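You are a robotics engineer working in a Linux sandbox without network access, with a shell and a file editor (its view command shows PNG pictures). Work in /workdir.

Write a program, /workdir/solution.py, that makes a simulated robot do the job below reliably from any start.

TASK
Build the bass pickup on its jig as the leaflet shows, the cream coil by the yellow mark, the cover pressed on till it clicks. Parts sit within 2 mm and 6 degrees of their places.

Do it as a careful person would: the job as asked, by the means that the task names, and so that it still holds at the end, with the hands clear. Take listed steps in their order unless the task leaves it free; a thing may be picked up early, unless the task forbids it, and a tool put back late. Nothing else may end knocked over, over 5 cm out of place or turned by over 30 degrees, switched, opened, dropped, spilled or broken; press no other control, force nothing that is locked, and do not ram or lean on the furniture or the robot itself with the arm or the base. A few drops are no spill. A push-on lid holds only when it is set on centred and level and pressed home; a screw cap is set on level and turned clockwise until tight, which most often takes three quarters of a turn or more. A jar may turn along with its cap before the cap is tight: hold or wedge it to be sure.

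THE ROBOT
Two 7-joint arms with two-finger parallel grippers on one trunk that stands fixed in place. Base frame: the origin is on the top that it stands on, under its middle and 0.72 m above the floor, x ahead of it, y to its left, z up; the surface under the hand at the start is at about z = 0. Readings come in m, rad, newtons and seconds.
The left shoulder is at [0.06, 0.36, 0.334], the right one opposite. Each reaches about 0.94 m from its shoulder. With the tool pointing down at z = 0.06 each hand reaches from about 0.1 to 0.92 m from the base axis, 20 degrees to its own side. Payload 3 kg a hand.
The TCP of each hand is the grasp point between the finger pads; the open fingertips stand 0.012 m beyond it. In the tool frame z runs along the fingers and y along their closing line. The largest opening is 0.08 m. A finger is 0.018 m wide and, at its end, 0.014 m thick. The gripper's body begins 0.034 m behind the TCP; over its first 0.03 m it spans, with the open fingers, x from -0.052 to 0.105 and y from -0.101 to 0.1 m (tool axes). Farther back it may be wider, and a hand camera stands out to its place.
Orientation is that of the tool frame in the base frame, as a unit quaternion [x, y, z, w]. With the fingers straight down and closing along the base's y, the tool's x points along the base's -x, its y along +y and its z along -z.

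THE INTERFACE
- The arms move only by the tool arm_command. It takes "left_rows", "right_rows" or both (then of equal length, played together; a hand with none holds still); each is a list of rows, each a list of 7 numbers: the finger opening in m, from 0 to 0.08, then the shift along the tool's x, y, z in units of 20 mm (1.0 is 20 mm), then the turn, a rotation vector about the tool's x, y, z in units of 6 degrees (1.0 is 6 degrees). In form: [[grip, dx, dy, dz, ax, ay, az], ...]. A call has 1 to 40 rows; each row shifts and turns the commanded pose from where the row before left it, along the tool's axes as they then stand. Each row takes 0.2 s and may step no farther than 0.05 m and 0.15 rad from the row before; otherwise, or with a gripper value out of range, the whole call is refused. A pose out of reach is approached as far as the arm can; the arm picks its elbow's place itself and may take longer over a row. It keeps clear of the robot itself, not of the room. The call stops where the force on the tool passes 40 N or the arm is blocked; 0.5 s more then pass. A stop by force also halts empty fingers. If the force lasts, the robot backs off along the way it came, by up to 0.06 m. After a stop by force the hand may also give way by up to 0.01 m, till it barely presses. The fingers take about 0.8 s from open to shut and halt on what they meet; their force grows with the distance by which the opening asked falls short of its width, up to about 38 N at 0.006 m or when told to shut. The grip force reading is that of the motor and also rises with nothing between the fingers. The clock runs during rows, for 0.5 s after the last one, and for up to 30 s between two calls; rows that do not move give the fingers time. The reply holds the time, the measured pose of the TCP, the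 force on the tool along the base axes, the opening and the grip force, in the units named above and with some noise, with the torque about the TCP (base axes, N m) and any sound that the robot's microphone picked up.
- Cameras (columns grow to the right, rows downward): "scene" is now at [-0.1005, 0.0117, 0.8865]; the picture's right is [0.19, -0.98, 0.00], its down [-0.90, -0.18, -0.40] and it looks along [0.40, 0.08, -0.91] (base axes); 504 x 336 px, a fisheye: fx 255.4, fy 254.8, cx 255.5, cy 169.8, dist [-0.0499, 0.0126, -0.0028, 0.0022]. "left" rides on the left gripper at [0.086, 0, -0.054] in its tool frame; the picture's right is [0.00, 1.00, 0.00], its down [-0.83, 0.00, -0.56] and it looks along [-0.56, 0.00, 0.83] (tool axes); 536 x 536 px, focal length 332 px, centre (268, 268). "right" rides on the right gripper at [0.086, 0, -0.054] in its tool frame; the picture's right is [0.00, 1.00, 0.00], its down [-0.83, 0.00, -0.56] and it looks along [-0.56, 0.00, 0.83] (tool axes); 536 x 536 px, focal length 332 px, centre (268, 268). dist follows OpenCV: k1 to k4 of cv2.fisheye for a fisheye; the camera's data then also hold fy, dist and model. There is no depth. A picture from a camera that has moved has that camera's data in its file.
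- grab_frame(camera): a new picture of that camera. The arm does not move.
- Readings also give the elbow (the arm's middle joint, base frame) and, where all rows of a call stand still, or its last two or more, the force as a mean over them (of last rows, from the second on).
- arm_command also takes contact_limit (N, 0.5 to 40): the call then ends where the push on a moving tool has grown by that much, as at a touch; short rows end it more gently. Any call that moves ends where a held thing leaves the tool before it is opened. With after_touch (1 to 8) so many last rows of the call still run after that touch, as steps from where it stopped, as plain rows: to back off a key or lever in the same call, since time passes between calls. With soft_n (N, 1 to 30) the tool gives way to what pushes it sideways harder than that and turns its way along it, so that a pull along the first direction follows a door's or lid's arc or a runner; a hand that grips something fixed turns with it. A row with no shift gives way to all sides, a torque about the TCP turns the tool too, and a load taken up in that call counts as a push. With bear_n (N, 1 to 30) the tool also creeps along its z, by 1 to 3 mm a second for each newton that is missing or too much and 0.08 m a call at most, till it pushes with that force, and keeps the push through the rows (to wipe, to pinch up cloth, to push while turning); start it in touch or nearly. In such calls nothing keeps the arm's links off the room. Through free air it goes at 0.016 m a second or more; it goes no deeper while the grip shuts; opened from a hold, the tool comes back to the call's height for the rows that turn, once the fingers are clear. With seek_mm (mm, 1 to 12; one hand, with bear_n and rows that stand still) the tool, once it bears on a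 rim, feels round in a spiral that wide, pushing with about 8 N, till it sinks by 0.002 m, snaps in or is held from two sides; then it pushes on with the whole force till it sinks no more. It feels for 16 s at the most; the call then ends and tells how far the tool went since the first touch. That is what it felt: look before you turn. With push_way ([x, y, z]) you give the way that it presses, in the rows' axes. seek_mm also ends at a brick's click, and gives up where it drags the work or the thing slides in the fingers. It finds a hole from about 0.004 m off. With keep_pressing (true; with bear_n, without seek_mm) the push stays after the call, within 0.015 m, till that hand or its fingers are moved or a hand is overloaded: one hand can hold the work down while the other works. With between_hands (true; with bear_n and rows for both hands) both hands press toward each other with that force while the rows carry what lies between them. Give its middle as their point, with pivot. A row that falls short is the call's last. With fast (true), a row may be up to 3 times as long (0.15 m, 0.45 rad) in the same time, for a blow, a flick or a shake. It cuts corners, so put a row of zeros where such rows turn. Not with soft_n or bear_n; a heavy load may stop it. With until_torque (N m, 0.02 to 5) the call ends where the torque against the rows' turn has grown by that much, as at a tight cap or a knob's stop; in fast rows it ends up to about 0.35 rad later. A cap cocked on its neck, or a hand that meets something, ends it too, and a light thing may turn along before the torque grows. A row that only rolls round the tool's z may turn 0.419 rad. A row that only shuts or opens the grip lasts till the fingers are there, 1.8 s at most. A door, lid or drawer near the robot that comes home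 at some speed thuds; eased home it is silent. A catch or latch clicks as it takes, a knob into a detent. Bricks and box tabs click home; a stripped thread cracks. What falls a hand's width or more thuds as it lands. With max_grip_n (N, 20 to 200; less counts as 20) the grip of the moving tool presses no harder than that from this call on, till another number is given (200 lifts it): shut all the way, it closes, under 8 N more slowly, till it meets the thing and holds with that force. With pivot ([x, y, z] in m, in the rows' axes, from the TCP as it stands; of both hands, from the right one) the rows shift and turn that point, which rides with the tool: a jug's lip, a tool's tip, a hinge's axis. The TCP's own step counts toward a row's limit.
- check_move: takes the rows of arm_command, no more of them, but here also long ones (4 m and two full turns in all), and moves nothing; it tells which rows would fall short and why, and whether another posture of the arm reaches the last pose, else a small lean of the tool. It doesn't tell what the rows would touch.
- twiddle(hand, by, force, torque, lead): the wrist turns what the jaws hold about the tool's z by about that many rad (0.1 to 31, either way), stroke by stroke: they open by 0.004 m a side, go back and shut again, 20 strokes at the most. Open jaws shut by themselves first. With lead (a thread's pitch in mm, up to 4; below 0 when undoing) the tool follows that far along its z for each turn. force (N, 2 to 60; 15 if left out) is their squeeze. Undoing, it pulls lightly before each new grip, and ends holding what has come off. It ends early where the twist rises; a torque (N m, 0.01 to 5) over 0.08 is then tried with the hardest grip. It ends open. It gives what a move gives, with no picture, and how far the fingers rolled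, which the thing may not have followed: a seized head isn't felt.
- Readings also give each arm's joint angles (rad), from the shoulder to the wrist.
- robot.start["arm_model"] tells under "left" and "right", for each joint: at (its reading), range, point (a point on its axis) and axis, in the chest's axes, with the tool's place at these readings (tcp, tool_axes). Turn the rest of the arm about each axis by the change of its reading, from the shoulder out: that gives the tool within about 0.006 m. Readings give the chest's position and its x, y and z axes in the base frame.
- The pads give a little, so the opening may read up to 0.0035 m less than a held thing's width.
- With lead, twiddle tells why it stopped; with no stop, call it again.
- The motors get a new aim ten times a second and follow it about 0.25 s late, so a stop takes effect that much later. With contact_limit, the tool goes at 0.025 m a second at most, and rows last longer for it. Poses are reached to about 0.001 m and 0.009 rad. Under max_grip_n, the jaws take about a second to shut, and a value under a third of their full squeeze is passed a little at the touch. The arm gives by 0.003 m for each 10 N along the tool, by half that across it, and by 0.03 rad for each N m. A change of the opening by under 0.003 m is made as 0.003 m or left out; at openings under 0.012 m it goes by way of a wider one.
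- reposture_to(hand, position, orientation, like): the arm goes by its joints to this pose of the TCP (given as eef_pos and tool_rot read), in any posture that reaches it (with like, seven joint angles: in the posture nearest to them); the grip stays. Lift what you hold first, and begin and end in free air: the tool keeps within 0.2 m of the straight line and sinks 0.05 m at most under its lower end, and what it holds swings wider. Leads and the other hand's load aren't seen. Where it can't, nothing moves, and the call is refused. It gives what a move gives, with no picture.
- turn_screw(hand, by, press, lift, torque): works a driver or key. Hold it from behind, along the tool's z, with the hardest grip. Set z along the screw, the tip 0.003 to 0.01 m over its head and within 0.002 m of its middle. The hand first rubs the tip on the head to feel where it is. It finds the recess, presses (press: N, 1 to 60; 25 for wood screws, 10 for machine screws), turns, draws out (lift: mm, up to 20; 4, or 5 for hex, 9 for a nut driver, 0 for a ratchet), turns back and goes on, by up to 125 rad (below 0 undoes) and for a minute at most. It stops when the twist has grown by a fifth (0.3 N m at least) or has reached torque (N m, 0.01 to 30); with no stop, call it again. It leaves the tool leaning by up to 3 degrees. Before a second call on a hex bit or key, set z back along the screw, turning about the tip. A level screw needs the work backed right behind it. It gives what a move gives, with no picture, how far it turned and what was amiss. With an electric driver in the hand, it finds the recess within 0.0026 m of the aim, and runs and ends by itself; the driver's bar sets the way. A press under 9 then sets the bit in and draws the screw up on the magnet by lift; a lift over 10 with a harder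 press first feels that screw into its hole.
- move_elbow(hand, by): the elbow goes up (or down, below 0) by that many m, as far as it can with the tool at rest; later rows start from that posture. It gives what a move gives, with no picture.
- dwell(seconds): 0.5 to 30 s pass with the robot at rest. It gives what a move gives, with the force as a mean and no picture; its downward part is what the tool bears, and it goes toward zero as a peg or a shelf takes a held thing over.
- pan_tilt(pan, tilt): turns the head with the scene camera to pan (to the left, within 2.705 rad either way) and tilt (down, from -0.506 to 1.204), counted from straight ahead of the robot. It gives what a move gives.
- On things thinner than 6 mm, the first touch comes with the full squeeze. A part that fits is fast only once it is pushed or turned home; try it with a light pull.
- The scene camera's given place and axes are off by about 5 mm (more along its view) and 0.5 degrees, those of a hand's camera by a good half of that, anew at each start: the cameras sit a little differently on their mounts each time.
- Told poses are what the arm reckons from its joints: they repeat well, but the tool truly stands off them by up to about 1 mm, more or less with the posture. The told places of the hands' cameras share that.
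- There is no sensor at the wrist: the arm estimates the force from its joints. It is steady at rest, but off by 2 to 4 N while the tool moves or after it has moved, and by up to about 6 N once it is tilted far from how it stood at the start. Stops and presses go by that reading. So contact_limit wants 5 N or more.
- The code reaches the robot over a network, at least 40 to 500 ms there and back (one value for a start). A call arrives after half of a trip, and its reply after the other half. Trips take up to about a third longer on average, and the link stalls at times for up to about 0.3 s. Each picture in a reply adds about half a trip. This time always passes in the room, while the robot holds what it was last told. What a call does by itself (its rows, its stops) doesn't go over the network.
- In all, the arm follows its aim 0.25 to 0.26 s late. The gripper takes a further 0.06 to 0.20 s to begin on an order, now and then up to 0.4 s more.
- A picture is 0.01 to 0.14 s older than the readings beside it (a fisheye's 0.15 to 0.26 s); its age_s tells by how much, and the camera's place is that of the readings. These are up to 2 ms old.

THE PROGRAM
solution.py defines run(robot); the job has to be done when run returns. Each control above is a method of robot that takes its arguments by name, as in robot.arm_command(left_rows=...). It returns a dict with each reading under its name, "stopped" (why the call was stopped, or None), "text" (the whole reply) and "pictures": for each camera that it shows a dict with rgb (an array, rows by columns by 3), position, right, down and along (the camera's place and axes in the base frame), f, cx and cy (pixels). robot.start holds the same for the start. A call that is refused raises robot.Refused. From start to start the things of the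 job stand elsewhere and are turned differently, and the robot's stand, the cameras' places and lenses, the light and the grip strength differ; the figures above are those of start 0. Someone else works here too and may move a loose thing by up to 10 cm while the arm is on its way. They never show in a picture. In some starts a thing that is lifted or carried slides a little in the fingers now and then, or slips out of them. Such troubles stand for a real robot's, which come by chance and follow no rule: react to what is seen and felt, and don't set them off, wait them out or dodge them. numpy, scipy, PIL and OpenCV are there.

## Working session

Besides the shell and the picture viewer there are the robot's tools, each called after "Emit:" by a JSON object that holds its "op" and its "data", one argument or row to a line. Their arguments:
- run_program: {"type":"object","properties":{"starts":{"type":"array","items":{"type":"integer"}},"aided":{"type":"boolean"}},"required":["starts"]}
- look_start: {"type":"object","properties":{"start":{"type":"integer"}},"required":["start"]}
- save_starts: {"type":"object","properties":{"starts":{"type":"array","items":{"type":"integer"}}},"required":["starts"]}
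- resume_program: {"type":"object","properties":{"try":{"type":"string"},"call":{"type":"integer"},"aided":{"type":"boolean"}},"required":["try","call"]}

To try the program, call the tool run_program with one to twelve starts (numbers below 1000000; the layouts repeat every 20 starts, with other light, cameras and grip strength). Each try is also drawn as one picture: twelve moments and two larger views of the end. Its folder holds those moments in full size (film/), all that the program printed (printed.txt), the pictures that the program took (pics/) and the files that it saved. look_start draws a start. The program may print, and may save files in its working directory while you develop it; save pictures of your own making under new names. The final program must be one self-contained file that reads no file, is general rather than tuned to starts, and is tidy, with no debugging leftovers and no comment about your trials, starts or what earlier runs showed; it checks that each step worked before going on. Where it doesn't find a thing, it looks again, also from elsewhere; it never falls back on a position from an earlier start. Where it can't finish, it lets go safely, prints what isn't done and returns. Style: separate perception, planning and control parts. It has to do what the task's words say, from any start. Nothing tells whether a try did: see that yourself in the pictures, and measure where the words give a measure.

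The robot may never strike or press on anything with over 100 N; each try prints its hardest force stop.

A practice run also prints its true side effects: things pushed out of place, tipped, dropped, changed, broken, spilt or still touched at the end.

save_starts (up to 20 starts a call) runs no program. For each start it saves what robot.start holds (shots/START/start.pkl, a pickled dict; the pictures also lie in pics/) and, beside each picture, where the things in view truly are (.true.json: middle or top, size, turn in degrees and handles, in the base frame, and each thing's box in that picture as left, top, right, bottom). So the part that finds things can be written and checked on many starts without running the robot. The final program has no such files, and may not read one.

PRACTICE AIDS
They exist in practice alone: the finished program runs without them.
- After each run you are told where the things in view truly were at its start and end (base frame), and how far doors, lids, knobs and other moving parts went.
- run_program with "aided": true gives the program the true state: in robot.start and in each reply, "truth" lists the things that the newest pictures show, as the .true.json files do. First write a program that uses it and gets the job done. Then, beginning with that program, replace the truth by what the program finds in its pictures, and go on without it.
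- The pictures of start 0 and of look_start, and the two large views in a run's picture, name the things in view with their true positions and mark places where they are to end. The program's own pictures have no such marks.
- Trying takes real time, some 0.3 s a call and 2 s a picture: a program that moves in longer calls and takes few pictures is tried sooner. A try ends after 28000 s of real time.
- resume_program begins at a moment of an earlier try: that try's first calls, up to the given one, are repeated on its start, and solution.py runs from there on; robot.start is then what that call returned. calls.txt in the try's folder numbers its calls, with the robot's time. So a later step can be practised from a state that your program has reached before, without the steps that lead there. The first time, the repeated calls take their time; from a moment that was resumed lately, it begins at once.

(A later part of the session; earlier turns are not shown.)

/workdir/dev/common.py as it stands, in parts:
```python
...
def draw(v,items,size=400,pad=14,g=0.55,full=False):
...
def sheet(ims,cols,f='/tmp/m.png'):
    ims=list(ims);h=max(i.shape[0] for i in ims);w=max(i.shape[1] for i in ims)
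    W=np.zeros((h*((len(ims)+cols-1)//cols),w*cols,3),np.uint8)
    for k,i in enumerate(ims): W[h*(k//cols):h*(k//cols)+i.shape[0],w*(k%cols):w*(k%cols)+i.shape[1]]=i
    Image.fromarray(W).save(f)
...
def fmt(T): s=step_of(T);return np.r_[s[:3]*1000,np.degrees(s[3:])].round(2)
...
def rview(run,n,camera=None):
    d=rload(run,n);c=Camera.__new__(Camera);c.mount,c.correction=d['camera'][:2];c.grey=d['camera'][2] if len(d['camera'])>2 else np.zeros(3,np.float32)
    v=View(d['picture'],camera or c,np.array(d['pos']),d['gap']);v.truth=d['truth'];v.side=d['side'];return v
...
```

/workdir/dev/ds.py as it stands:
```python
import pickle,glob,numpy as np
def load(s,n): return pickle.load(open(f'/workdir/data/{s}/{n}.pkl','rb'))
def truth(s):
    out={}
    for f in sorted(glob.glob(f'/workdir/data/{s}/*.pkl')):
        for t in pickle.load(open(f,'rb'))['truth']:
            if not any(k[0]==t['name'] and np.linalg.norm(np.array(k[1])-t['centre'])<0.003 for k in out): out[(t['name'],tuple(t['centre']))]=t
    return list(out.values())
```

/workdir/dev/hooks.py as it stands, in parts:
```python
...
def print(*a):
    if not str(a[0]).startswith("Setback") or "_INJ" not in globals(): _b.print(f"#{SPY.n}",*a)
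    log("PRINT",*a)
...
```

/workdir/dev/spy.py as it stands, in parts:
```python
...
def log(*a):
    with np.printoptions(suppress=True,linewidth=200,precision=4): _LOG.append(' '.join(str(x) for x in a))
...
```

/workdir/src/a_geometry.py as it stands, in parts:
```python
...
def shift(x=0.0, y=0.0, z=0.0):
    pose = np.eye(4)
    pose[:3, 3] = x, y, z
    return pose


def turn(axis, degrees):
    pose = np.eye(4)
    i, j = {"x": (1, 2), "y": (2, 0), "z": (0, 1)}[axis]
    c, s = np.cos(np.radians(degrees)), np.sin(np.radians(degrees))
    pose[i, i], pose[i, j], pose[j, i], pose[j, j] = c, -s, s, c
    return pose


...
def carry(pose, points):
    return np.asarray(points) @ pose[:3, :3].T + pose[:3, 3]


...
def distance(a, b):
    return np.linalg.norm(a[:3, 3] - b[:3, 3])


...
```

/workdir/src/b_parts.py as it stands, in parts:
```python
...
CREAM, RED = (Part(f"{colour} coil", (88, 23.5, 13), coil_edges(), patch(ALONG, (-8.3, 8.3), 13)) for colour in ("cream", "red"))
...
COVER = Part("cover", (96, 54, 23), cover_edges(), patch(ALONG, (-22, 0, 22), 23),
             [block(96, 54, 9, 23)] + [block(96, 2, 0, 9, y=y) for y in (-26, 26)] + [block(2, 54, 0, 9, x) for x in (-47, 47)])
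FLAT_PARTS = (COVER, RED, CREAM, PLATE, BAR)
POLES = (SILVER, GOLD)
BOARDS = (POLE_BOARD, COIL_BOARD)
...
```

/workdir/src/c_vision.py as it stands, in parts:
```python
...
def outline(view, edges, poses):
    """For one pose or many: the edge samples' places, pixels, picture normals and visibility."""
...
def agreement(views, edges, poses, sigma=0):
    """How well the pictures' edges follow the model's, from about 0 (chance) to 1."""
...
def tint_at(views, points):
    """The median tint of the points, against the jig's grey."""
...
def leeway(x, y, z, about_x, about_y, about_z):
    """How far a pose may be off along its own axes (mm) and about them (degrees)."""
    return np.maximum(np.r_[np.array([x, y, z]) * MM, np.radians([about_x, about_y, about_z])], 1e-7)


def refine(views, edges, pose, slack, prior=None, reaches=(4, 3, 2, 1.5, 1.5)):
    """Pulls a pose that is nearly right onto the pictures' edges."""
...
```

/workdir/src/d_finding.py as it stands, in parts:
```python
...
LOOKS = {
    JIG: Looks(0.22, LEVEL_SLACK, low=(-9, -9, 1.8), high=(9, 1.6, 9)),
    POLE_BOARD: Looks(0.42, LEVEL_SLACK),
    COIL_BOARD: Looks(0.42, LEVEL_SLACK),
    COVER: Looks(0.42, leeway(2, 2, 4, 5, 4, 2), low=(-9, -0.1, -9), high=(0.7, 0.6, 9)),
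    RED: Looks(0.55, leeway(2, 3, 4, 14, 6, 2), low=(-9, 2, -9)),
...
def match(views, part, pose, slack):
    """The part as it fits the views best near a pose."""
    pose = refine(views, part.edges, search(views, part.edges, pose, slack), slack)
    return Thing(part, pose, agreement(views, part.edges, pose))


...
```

```bash
cd /workdir/dev && cat > t45.py <<'E'
from common import *
import re
def surveys(run):
    L=open(f'/workdir/runs/{run}/log.txt').read().splitlines()
    pics=[];res=[]
    for l in L:
        m=re.match(r'  #(\d+) PIC',l)
        if m: pics.append(int(m.group(1)))
        if l.startswith(('SURVEY','JIG ')): pics=[]
        if l.startswith('STOCK'): res.append(pics);pics=[]
    return res
if __name__=='__main__':
    run='034_start12'
    ns=surveys(run)[1];vs=[rview(run,n) for n in ns]
    t=match(vs,CREAM,shift(.380,.245,.008)@turn('z',40),LOOKS[CREAM].slack)
    print(ns,t.score,fmt(t.pose),tint_at(vs,carry(t.pose,CREAM.spots)),[tint_at([v],carry(t.pose,CREAM.spots)) for v in vs],vs[0].camera.grey)
    sheet([draw(v,[(CREAM.edges,t.pose)],330,pad=30,g=1) for v in vs],5)
E
python t45.py
```

```text
[76, 80, 84, 88, 92, 96] 0.49161978632773606 [379.82 245.54   8.24  -0.06  -1.37  40.24] [0.75 0.52 0.72] [array([0.65, 0.54, 0.75], dtype=float32), array([0.72, 0.55, 0.76], dtype=float32), array([0.72, 0.54, 0.74], dtype=float32), array([0.96, 0.5 , 0.67], dtype=float32), array([1.03, 0.5 , 0.68], dtype=float32), array([0.95, 0.5 , 0.66], dtype=float32)] [ 4.18 -0.17 -0.08]
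```

View /tmp/m.png

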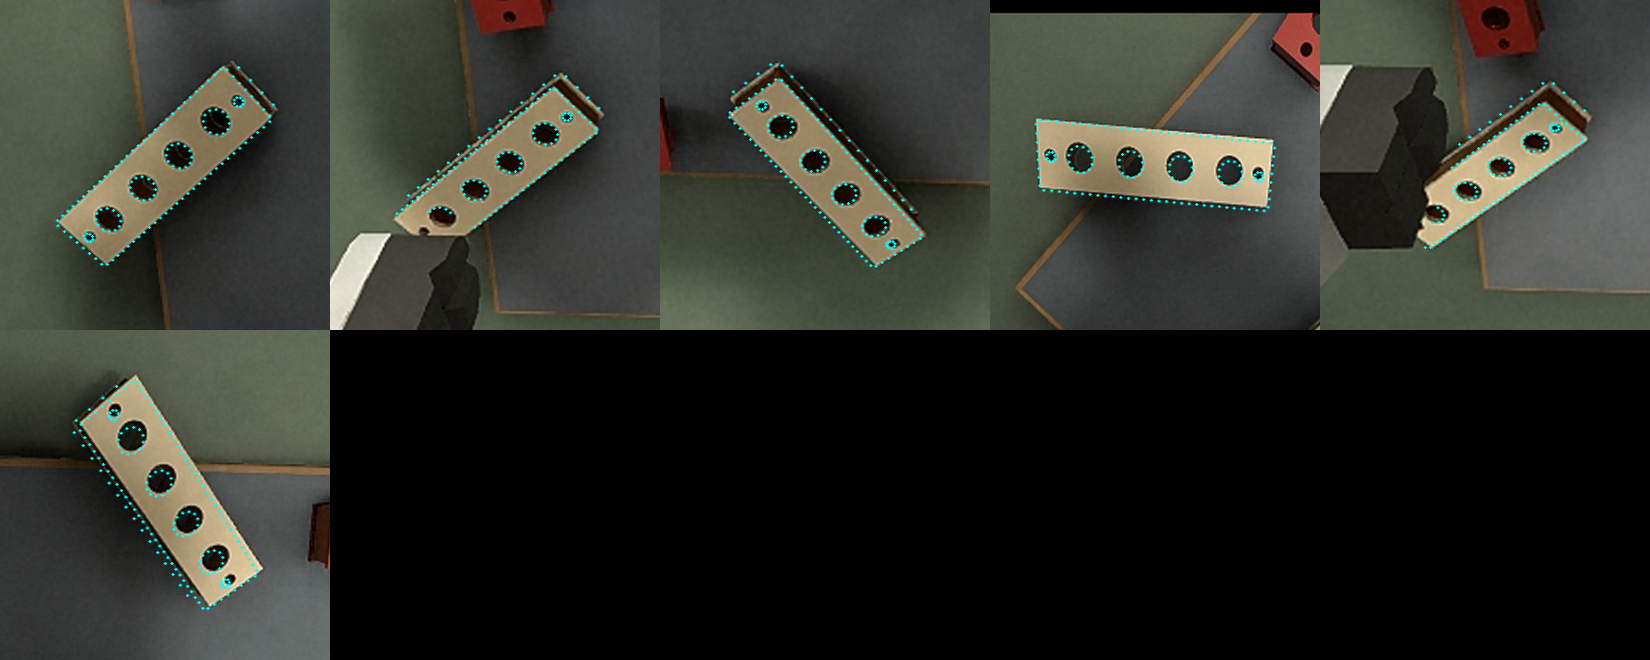

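```bash
cd /workdir/dev && cat > t46.py <<'E'
from common import *
from t45 import surveys
def lenient(views,part,pose,mm=0.5):
    tot=w=0
    for v in views:
        p=refine([v],part.edges,pose,leeway(mm,mm,0,0,0,0),reaches=(4,3,2))
        s=outline(v,part.edges,p)[3].sum();tot+=agreement([v],part.edges,p)*max(s,.3*len(part.edges));w+=s
    return tot/max(w,.3*len(part.edges)*min(3,len(views)))
P={p.name:p for p in FLAT_PARTS+BOARDS+POLES}
for run in sorted(sum((glob.glob('/workdir/runs/'+a) for a in sys.argv[1:]),[])):
    run=run.split('/')[-1]
    try: st=pickle.load(open(f'/workdir/runs/{run}/state0.pkl','rb'))
    except: continue
    S=surveys(run);o=[];offs=[];ps=[]
    for side,ns in zip((-1,1),S):
        vs=[rview(run,n) for n in ns];off=0
        for name,pose,sc in st['loose']:
            part=P[name]
            if (pose[1,3]-st['jig'][1,3])*side<0: continue
            if part in POLES: ps.append(sc);continue
            o.append(f"{name[:3]} {sc*100:.0f}/{lenient(vs,part,pose)*100:.0f}")
            if part in (CREAM,COVER): off=max(distance(pose,refine([v],part.edges,pose,leeway(2,2,0,0,0,0))) for v in vs)
        offs.append(round(float(off)*1000,1))
    print(run[1:].replace('start',''),offs,' '.join(o),'poles',len(ps),'%.2f'%min(ps))
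E
python t46.py '034_*' '033_*' '032_*' | sort -t'[' -k2 | awk '{print}' > /tmp/o.txt; awk '{gsub(/[\[\],]/,"",$2);gsub(/[\[\],]/,"",$3); m=($2>$3)?$2:$3; print m,$0}' /tmp/o.txt | sort -n | cut -d' ' -f2- | (head -3; echo ...; tail -9); grep "^34_12" /tmp/o.txt
```

```text
34_12 0.6 0.0 pol 69/73 cov 69/75 coi 49/58 red 66/80 bas 46/65 fer 42/64 poles 8 0.99
32_59 0.7 0.4 pol 72/73 cov 64/70 coi 70/71 red 76/83 cre 80/83 bas 63/67 fer 63/65 poles 8 0.99
34_0 0.7 0.4 pol 67/69 cov 59/63 coi 57/58 red 72/83 cre 79/80 bas 64/66 fer 60/63 poles 8 0.83
...
34_12 [0.6, 0.0] pol 69/73 cov 69/75 coi 49/58 red 66/80 bas 46/65 fer 42/64 poles 8 0.99
```

```bash
cd /workdir; wc -l /tmp/o.txt; awk '{a=$2;b=$3;gsub(/[\[\],]/,"",a);gsub(/[\[\],]/,"",b); m=(a>b)?a:b; print m,$0}' /tmp/o.txt | sort -n | cut -d' ' -f2- > /tmp/o2.txt; tail -10 /tmp/o2.txt; grep -n "easing" src/g_control.py
```

```text
36 /tmp/o.txt
33_49 [0.9, 1.6] pol 73/73 cov 66/71 coi 46/58 red 59/80 cre 57/78 bas 48/60 fer 42/59 poles 8 0.94
33_60 [1.0, 1.6] pol 67/70 cov 56/68 coi 43/51 cre 63/77 bas 46/54 poles 8 0.83
32_50 [1.7, 0.8] pol 66/75 cov 65/77 coi 64/67 red 78/86 cre 62/68 bas 61/64 fer 60/68 poles 8 0.84
33_41 [1.1, 1.7] pol 68/71 cov 63/68 coi 59/64 red 77/85 cre 67/77 bas 56/64 fer 52/65 poles 8 0.84
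33_63 [1.7, 1.1] pol 62/71 cov 61/77 coi 53/56 red 75/80 cre 73/78 bas 59/62 fer 42/45 poles 8 0.75
34_16 [1.7, 0.9] pol 68/74 cov 67/78 coi 65/68 red 76/84 cre 77/84 bas 65/69 fer 57/60 poles 8 0.81
34_19 [1.1, 1.7] pol 69/71 cov 60/63 coi 59/65 red 70/79 cre 69/82 bas 57/63 fer 47/59 poles 8 0.91
34_9 [1.8, 0.0] pol 61/69 cov 51/69 coi 47/59 red 55/82 bas 48/64 fer 48/65 poles 8 0.94
34_5 [1.1, 2.0] pol 64/67 cov 62/65 coi 53/59 red 61/85 cre 59/82 bas 47/58 fer 46/65 poles 8 0.96
34_1 [1.5, 2.4] pol 60/63 cov 56/69 coi 55/62 red 71/80 cre 58/70 bas 53/62 fer 43/54 poles 8 0.85
70:        easing = [shift(*unit(back) * left) @ pose for left in np.arange(4, 0, -1) * MM if left < np.linalg.norm(back)]
71:        return 0.0 if self.follow([*easing, pose], stride, contact_limit=TOUCH) else distance(self.pose, pose)
```

```bash
cd /workdir && wc -l src/*.py && cat src/h_task.py
```

```text
  132 src/a_geometry.py
  155 src/b_parts.py
  218 src/c_vision.py
  371 src/d_finding.py
   64 src/e_kinematics.py
  375 src/f_planning.py
   99 src/g_control.py
  499 src/h_task.py
 1913 total
# ======================================================================== control: the job

PARKED = np.array([0.44, -0.2, -1.45, 2.5, 0.0, 0.4, 0.0])
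ALOFT = 0.17
ATTEMPTS = 10


class Job:
    """Builds the pickup. One arm works at a time while the other stays parked beside the table."""

    def __init__(self, robot):
        self.robot = robot
        self.left, self.right = Arm(robot, "left"), Arm(robot, "right")
        self.arm = self.left
        self.bench = Bench([self.left.kinematics.shoulder, self.right.kinematics.shoulder])
        self.jig_seen_by = {}
        self.grasp = None

    @property
    def other(self):
        return self.right if self.arm is self.left else self.left

    # ---------------------------------------------------------------- getting about

    @property
    def cruise(self):
        """The height at which the hand, with what it may hold, passes over all things."""
        tops = [corners_of(part_box)[:, 2].max() for part_box in boxes_of(self.bench.things())]
        return max(CRUISE, max(tops) + 0.04)

    def rise(self):
        arm, climb = self.arm, self.cruise - self.arm.aim[2, 3]
        if climb > 0.006:
            clear = [raised(arm.aim, min(climb, 0.03) * share) for share in (1 / 3, 1)]
            arm.move(*clear, hover(self.bench, arm.kinematics, clear[-1], self.cruise), stride=0.021)

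    def untwist(self):
        """Unwinds the shoulder, which turns of the hand can wind up, where there is room for that."""
        arm, here = self.arm, self.arm.aim
        for high in (at_least(here, ALOFT), at_least(here, ALOFT + 0.07)):
            plain = arm.kinematics.posture(high)
            if plain is None or abs(arm.joints[2]) < abs(plain[2]) + 0.9:
                return
            if room_to_swing(self.bench, arm.kinematics, arm.joints, plain, arm.held):
                with contextlib.suppress(self.robot.Refused):
                    arm.reposture(high, plain)
                    arm.move(here)
                return

    def reach(self, goal, *onward):
        """Goes to a pose by a way over the things, provided that the onward poses are in reach from there."""
        arm = self.arm
        self.rise()
        self.untwist()
        for route in routes(self.bench, arm.kinematics, arm.aim, at_least(goal, self.cruise)):
            if arm.can_follow([*route, goal, *onward]):
                *legs, last = (route[first:first + 20] for first in range(0, len(route), 20))
                for leg in (*legs, [*last, last[-1], goal]):
                    arm.move(*leg)
                    self.untwist()
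                return True
        return False

    def go(self, goal):
        if not self.reach(goal):
            raise Setback(f"the {self.arm.side} arm found no way")

    @staticmethod
    def gateway(arm):
        """Two poses on an arm's way in from the side."""
        inward = arm.kinematics.inward
        return tool_down([0.385, -0.36 * inward, 0.12], 0), tool_down([0.29, -0.125 * inward, 0.12], 50 * inward)

    def park(self, arm):
        arm.reposture(arm.kinematics.forward(PARKED)[0], PARKED)
        arm.parked = True

    def straighten(self):
        """Brings the arm into its plain posture over the middle of the table, where it has room for that."""
        inward = self.arm.kinematics.inward
        middle = tool_down([*HUB + [-0.02, 0.03 * inward], ALOFT], 70 * inward)
        self.go(middle)
        self.arm.reposture(middle)

    def leave(self, arm):
        for pose in reversed(self.gateway(arm)):
            arm.reposture(pose)
        self.park(arm)

    def enter(self, arm):
        for pose in self.gateway(arm):
            arm.reposture(pose)
        arm.parked = False

    def use(self, arm):
        """Makes an arm the working one."""
        if arm is not self.arm:
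            self.straighten()
            self.leave(self.arm)
            self.arm = arm
            if arm.parked:
                self.enter(arm)
        own = self.jig_seen_by.get(arm)
        if own is not None and mismatch(own, self.bench.jig.pose) < 3 * MM:
            self.bench.jig.pose = own
        else:
            self.measure_jig()

    # ---------------------------------------------------------------- looking

    def look_at_jig(self, view=None):
        """A view without the parts that hide the jig."""
        view, held = view or self.arm.look(), self.arm.held
        hiding = self.bench.fitted + ([Thing(held.part, view.tool @ held.pose)] if held else [])
        return view.without([part_box for thing in hiding for part_box in thing.boxes])

    def look_over(self, middle, half):
        """Takes views of an area until it is well covered."""
        arm, views = self.arm, []
        if not arm.held:
            arm.opening = WIDE_OPEN
        while len(views) < 6 and any(map(self.reach, itertools.islice(
                viewpoints(self.bench, arm.kinematics, arm.camera.mount, middle, half, views), 12))):
            views.append(arm.look())
            yield views[-1]

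    def find_jig(self, place):
        for middle in (place, *tiles_around(place)):
            for view in itertools.chain([self.arm.look()], self.look_over(middle, TILE)):
                jig = find_part([view], JIG, middle, TILE, [], [])
                if jig:
                    return jig
        raise Setback("the jig is nowhere to be seen")

    def measure_jig(self):
        """Measures the jig from several sides. The first time, that also calibrates the hand's camera."""
        arm, bench, camera = self.arm, self.bench, self.arm.camera
        sides = [(-50, 8), (0, 18), (0, 0)] if camera.calibrated else [(-90, 0), (0, 18), (90, 0), (0, 0)]
        for _ in range(4):
            views = [self.look_at_jig() for side in sides if self.reach(facing_jig(bench, arm.kinematics, *side))]
            if len(views) < 2:
                raise Setback(f"the jig is out of the {arm.side} arm's reach")
            if camera.calibrated:
                pose = match(views, JIG, bench.jig.pose, LEVEL_SLACK).pose
            else:
                pose = calibrate(camera, views, bench.jig.pose)
            if min(agreement([view], JIG.edges, pose) for view in views) > 0.3:
                if not camera.calibrated:
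                    camera.grey, camera.calibrated = tint_at(views, carry(pose, JIG_GREY)), True
                self.jig_seen_by[arm] = bench.jig.pose = pose
                return
            if not camera.calibrated:
                camera.correction = np.eye(4)
            bench.jig = self.find_jig(bench.jig.place)
        raise Setback("the jig could not be measured")

    def jig_in_place(self, view):
        """Whether a view shows the jig where it is believed to be. A slight creep is followed."""
        believed = self.bench.jig.pose
        seen = match([self.look_at_jig(view)], JIG, believed, leeway(1, 1, 0, 0, 0, 0.7))
        if seen.score < 0.2 or mismatch(believed, seen.pose) > 1.3 * MM:
            return False
        self.jig_seen_by[self.arm] = self.bench.jig.pose = believed @ nudge(0.3 * step_of(inverse(believed) @ seen.pose))
        return True

    def survey(self, middle, half=TILE):
        """Takes stock of an area, with a closer look at doubtful finds."""
        if abs(middle[1]) > 0.1:
            self.use(self.right if middle[1] > 0 else self.left)
        self.bench.take_stock(list(self.look_over(middle, half)), middle, half)
        for thing in self.bench.doubtful(margin=0.12):
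            self.bench.take_stock(list(self.look_over(thing.place, SPOT)), thing.place, SPOT)
        for thing in self.bench.doubtful(margin=-0.05):
            self.bench.loose.remove(thing)

    def locate(self, part):
        """The loose things of a kind; those on the jig, if any are in the way there.
        If none is known, it looks where one was last and then farther afield."""
        bench = self.bench
        place = bench.last_seen.get(part, bench.jig.place)
        for middle, half in [(place, NEARBY), *((middle, TILE) for middle in tiles_around(place))]:
            if not bench.of(part):
                self.survey(middle, half)
        if not bench.of(part):
            raise Impasse(f"no {part.name} is to be seen anywhere")
        return [thing for thing in bench.of(part) if np.linalg.norm(thing.place - bench.jig.place) < 0.06] or bench.of(part)

    # ---------------------------------------------------------------- taking and passing

    def approach(self, things, step, aside=False):
        """Brings the arm that has the best grasp over one of the things, and gives that grasp or None."""
        def best_cost(arm):
            best = next(grasps(self.bench, arm.kinematics, things, step, aside), None)
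            return best.cost + 2 * (arm is not self.arm) if best else np.inf

        costs = {arm: best_cost(arm) for arm in (self.left, self.right)}
        for arm in sorted((arm for arm in costs if costs[arm] < np.inf), key=costs.get):
            self.use(arm)
            self.rise()
            for grasp in itertools.islice(grasps(self.bench, arm.kinematics, things, step, aside), 30):
                arm.opening = grasp.opening
                above = hover(self.bench, arm.kinematics, grasp.tool(0.03), max(CRUISE, grasp.tool(0.07)[2, 3]))
                if self.reach(above, *map(grasp.tool, (0.03, 0.015, 0))):
                    return grasp
        return None

    def miss(self, thing, tool, why):
        """Notes a try for a thing that came to nothing, and takes a fresh look at the place."""
        self.bench.misses.append((thing.place, tool))
        self.bench.forget(thing)
        self.rise()
        self.survey(thing.place, NEARBY)
        raise Setback(f"the {thing.part.name} {why}")

    def close_in(self, grasp):
        """Goes down to a thing, with two looks at it on the way."""
        arm, thing, views = self.arm, grasp.thing, []
        for back in (0.03, 0.0):
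            views.append(arm.look())
            seen = second_look(views, thing)
            if seen:
                thing.pose = seen.pose
            elif not self.bench.misses_at(thing):
                self.miss(thing, grasp.tool(), "is not where it was")
            if grasp.clearance(self.bench.obstacles(thing), grasp.opening) < -MM:
                raise Setback(f"the {thing.part.name} needs another grasp")
            if arm.feel(grasp.tool(back), stride=0.005 if back else 0.003) > 2.5 * MM:
                self.miss(thing, grasp.tool(), "has something in the fingers' way")

    def drag(self, grasp):
        """Draws a thing into the open with the fingertips on its top, and gives it as it should lie then."""
        arm, thing = self.arm, grasp.thing
        end = drawn_out(self.bench, arm.kinematics, grasp, self.bench.obstacles(thing))
        if end is None:
            self.miss(thing, grasp.tool(), "has no room to slide")
        arm.follow([arm.aim] * 4 + [end], stride=0.002, bear_n=5.0, push_way=(-arm.aim[2, :3]).tolist())
        arm.aim = arm.pose
        self.bench.forget(thing)
        self.rise()
        return Thing(thing.part, end @ inverse(grasp.tool()) @ thing.pose)

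    def take(self, grasp):
        """Grips the thing that is between the fingers and lifts it."""
        arm, thing = self.arm, grasp.thing
        arm.grip(0.0)
        excess = arm.gap - grasp.width
        if not -3.5 * MM < excess < (1.5 if thing.part in POLES else 6) * MM:
            arm.grip(max(grasp.opening, arm.gap + 4 * MM))
            self.miss(thing, grasp.tool(), "did not come between the fingers")
        if excess > 0.5 * MM:
            grasp.onward = TO_TABLE
        held = inverse(arm.pose) @ thing.pose
        arm.held, self.grasp = Thing(thing.part, held if grasp.onward == TO_TABLE else squared(held)), grasp
        self.bench.forget(thing)
        self.rise()

    def lay_down(self):
        """Puts what the hand holds on a free spot of the table. A part that stands on its side is tipped flat."""
        arm, held = self.arm, self.arm.held
        for spot in itertools.islice(free_spots(self.bench, arm.kinematics, held, self.grasp.pitch), 20):
            if self.reach(raised(spot, 0.045), spot):
                arm.feel(raised(spot, -MM), stride=0.003)
                arm.aim = arm.pose
                laid = Thing(held.part, arm.pose @ held.pose)
                arm.grip(arm.gap + 0.012)
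                self.bench.last_seen[held.part] = laid.place
                if laid.on_side:
                    by_its_top = at_height(arm.aim, arm.aim[2, 3] - lowest(arm.aim @ FINGER) + held.part.width - 3 * MM)
                    arm.move(by_its_top, by_its_top @ shift(y=0.02), stride=0.003)
                self.rise()
                return laid
        raise Setback("there is no free spot on the table")

    def hand_over(self, step):
        """Passes a pole piece that is held across to the other hand, which takes it by its free end."""
        giver, taker = self.arm, self.other
        self.straighten()
        try:
            giver.reposture(tool_down([*HUB, 0.125], 90 * giver.kinematics.inward, -45))
            self.enter(taker)
            pitch = -self.grasp.pitch
            pole = Thing(step.part, giver.pose @ shift(*giver.held.pose[:3, 3]) @ turn("y", pitch - 90) @ turn("z", 180))
            grasp = Grasp(pole, np.eye(4), pinch(0, 0, 2.5 * MM, pitch), pitch, step.part.width, TO_JIG, 0)
            taker.opening, views = 0.024, []
            for back in (0.045, 0.018):
                taker.move(*glide(taker.kinematics, taker.aim, grasp.tool(back)))
                views.append(taker.look())
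            pole.pose = match(views, step.part, pole.pose, leeway(1.5, 1.5, 1.5, 0, 0, 0)).pose
            giver.move(giver.aim)
            if taker.feel(grasp.tool(), stride=0.002) > 3 * MM:
                raise Setback("the hands did not meet")
            taker.grip(0.0)
            if not -3.5 * MM < taker.gap - grasp.width < MM:
                taker.grip(0.024)
                raise Setback("the other hand got no hold")
            giver.grip(0.02)
            taker.held, self.grasp = Thing(step.part, squared(inverse(taker.pose) @ pole.pose)), grasp
        finally:
            self.part_hands(*((giver, taker) if taker.held else (taker, giver)))

    def part_hands(self, leaving, staying):
        """After a meeting of the hands, parks one arm and sets the other one upright."""
        if not leaving.parked:
            leaving.move(leaving.aim @ shift(z=-0.04), stride=0.02)
            leaving.move(*glide(leaving.kinematics, leaving.aim, self.gateway(leaving)[1]))
            self.leave(leaving)
        self.arm = staying
        staying.move(*glide(staying.kinematics, staying.aim, tool_down(staying.aim[:3, 3], heading_of(staying.aim))))
        self.use(staying)

    def make_room(self, things):
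        """Approaches the nearest other part, to take it away from things that the hands can't get at."""
        def nearness(other):
            return min(separation(other.boxes, thing.boxes).min() for thing in things)

        steps = {step.part: step for step in leaflet()}
        neighbours = [other for other in self.bench.of(*steps) if other not in things and nearness(other) < 0.06]
        for other in sorted(neighbours, key=nearness):
            grasp = self.approach([other], steps[other.part], aside=True)
            if grasp:
                return grasp
        return None

    def fetch(self, step):
        """Gets a step's part into the working hand, ready for the jig. It may have to be laid elsewhere first."""
        for _ in range(5):
            things = self.locate(step.part)
            grasp = self.approach(things, step) or self.approach(things, step, aside=True) or self.make_room(things)
            if not grasp:
                self.miss(things[0], self.arm.aim, "lies where the hands can't get at it")
            self.close_in(grasp)
            if grasp.onward == ALONG_TABLE:
                self.survey((self.drag(grasp).place + grasp.thing.place) / 2, SPOT)
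                continue
            self.take(grasp)
            if grasp.onward == TO_OTHER_HAND:
                self.hand_over(step)
            if grasp.onward != TO_TABLE:
                return
            self.survey(self.lay_down().place, SPOT)
        raise Setback(f"the {step.part.name} won't come to hand")

    # ---------------------------------------------------------------- building

    def seat_pose(self, step):
        """The tool pose for letting go, and the pose above it in which the part clears the pins."""
        arm = self.arm
        goal = letting_go(self.bench, arm.kinematics, step, arm.held.pose, self.bench.obstacles())
        if goal is None:
            raise Setback(f"the {step.part.name} can't go on the jig as it is held")
        return goal, raised(goal, PIN_TIPS + 0.01 - lowest(goal @ arm.held.boxes))

    def insert(self, step):
        """Lines the held part up by sight, lowers it by touch and lets it go."""
        arm = self.arm
        for attempt in range(4):
            self.go(self.seat_pose(step)[1])
            view = arm.look()
            arm.held = in_hand(view, arm.held)
            if not self.jig_in_place(view):
                self.measure_jig()
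                self.go(self.seat_pose(step)[1])
            goal, above = self.seat_pose(step)
            arm.move(above)
            deepest, highest = goal[2, 3] - 1.2 * MM, goal[2, 3] + (1.2 if step.part is BAR else 2.5) * MM
            arm.feel(at_height(goal, deepest), stride=0.002)
            if arm.pose[2, 3] > highest and (attempt or step.part in POLES):
                arm.follow([arm.aim] * 3, bear_n=TOUCH, seek_mm=3)
                arm.aim = arm.pose
                arm.feel(at_height(arm.aim, deepest), stride=0.002)
            if arm.pose[2, 3] < highest + 0.2 * MM * attempt:
                astray = (inverse(goal) @ arm.aim)[0, 3] if step.part is BAR else 0.0
                arm.move(at_height(arm.aim @ shift(-astray), arm.pose[2, 3] + 0.7 * MM))
                arm.let_go(step.release, sway=4 * MM if step.part is BAR else 0.0)
                self.rise()
                return
        raise Setback(f"the {step.part.name} won't go down to its seat")

    def inspect(self, step):
        """A step's part as it shows at its seat, posed in the seat's frame, or None."""
        arm, views = self.arm, []
        self.rise()
        arm.opening = WIDE_OPEN
        for side in [(0, 0)] if step.part in POLES else [(0, 0), (-60, 0)]:
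            self.go(facing_jig(self.bench, arm.kinematics, *side))
            views.append(arm.look())
        if not self.jig_in_place(views[0]):
            self.measure_jig()
            views = [arm.look()]
        seat = self.bench.jig.pose @ step.seat
        seen = on_seat(views, step.part, seat)
        if seen and np.linalg.norm(seen.place - seat[:2, 3]) < 3 * MM:
            return Thing(step.part, inverse(seat) @ seen.pose, seen.score)
        return None

    def over_part(self, step, along=0.0):
        """The tool pose with the fingertips on top of a seated part."""
        top = self.bench.jig.pose @ step.seat @ shift(along, 0, step.part.top + FINGERTIP)
        return tool_down(top[:3, 3], heading_of(facing_jig(self.bench, self.arm.kinematics, 0, 0)))

    def seated(self, step, in_doubt):
        """Whether a step's part sits in its place. In doubt, or if it stands proud, it is nudged down and its height is felt."""
        seen = self.inspect(step)
        if seen and not in_doubt and seen.score > 0.45 and -3 * MM < seen.pose[2, 3] < 1.5 * MM and angle(seen.pose, np.eye(4)) < 4:
            return True
        for _ in range(2):
            if not seen:
                break
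            top = self.over_part(step, np.copysign(20 * MM, seen.place[0]) if step.part is BAR else -0.1 * step.seat[0, 3])
            self.arm.grip(0.0)
            self.go(raised(top, 0.035))
            self.arm.feel(raised(top, -3 * MM), stride=MM)
            down = -2 * MM < self.arm.pose[2, 3] - top[2, 3] < 1.5 * MM
            seen = self.inspect(step)
            if seen and down:
                return True
        return False

    def fit(self, step):
        """Carries out one step of the leaflet, starting over after every setback."""
        released = None
        for attempt in range(ATTEMPTS):
            try:
                if self.arm.held:
                    released = self.lay_down()
                if released:
                    self.bench.last_seen[released.part] = released.place
                    self.survey(released.place, NEARBY)
                    released = None
                if attempt and not self.bench.accounted_for(step) and self.seated(step, in_doubt=True):
                    return
                self.fetch(step)
                self.insert(step)
                released = Thing(step.part, self.bench.jig.pose @ step.seat)
                if self.seated(step, in_doubt=step.part is BAR):
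                    return
                raise Setback(f"the {step.part.name} is not on its seat")
            except Setback as setback:
                print(f"Setback: {setback}.")
                if isinstance(setback, Slipped):
                    released = setback.thing
        raise Impasse(f"the {step.part.name} could not be fitted")

    def press_cover(self, step):
        """Presses on the cover, to both sides of the pole pieces, ever harder until it clicks."""
        arm = self.arm
        for along in (0.0, -0.019, 0.019):
            top = self.over_part(step, along)
            arm.opening = 0.036
            self.go(raised(top, 0.012))
            arm.feel(raised(top, -MM), stride=MM)
            while "snap" not in arm.text and arm.force[2] < 33 and arm.aim[2, 3] > top[2, 3] - 0.014:
                arm.follow([raised(arm.aim, -MM)] * 3)
            if "snap" in arm.text:
                return
        raise Setback("the cover did not click")

    def begin(self):
        """Parks the right arm, finds the jig and takes stock on both sides of it."""
        self.right.move(shift(y=-0.1) @ self.right.aim)
        self.park(self.right)
        self.left.move(shift(-0.08, 0.06) @ self.left.aim)
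        self.left.reposture(tool_down([*HUB + [-0.01, 0.05], 0.24], 0, 15))
        self.bench.jig = self.find_jig(HUB)
        self.bench.backdrop = backdrop(self.bench.jig.place)
        self.measure_jig()
        for side in (-1, 1):
            with contextlib.suppress(Setback):
                self.survey(self.bench.jig.place + [0, 0.24 * side])

    def build(self, steps):
        self.begin()
        for step in steps:
            self.fit(step)
            if step.part is COVER:
                self.press_cover(step)
            self.bench.tick_off(step)

    def finish(self):
        """Leaves the hands empty and clear of the work."""
        arm = self.arm
        if arm.held:
            with contextlib.suppress(Setback):
                self.lay_down()
        if arm.held:
            arm.feel(at_height(arm.aim, FINGERTIP), stride=0.003)
            arm.let_go(arm.gap + 0.01)
        arm.move(at_least(arm.aim, ALOFT), stride=0.02)


def run(robot):
    job, steps = Job(robot), leaflet()
    for stage in (lambda: job.build(steps), job.finish):
        try:
            stage()
        except (Setback, Impasse, robot.Refused) as trouble:
            print(f"Stopped: {trouble}.")
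    missing = [step.part.name for step in steps if step not in job.bench.done]
    print("Not done: " + ", ".join(missing) + "." if missing else "The pickup is built.")
```

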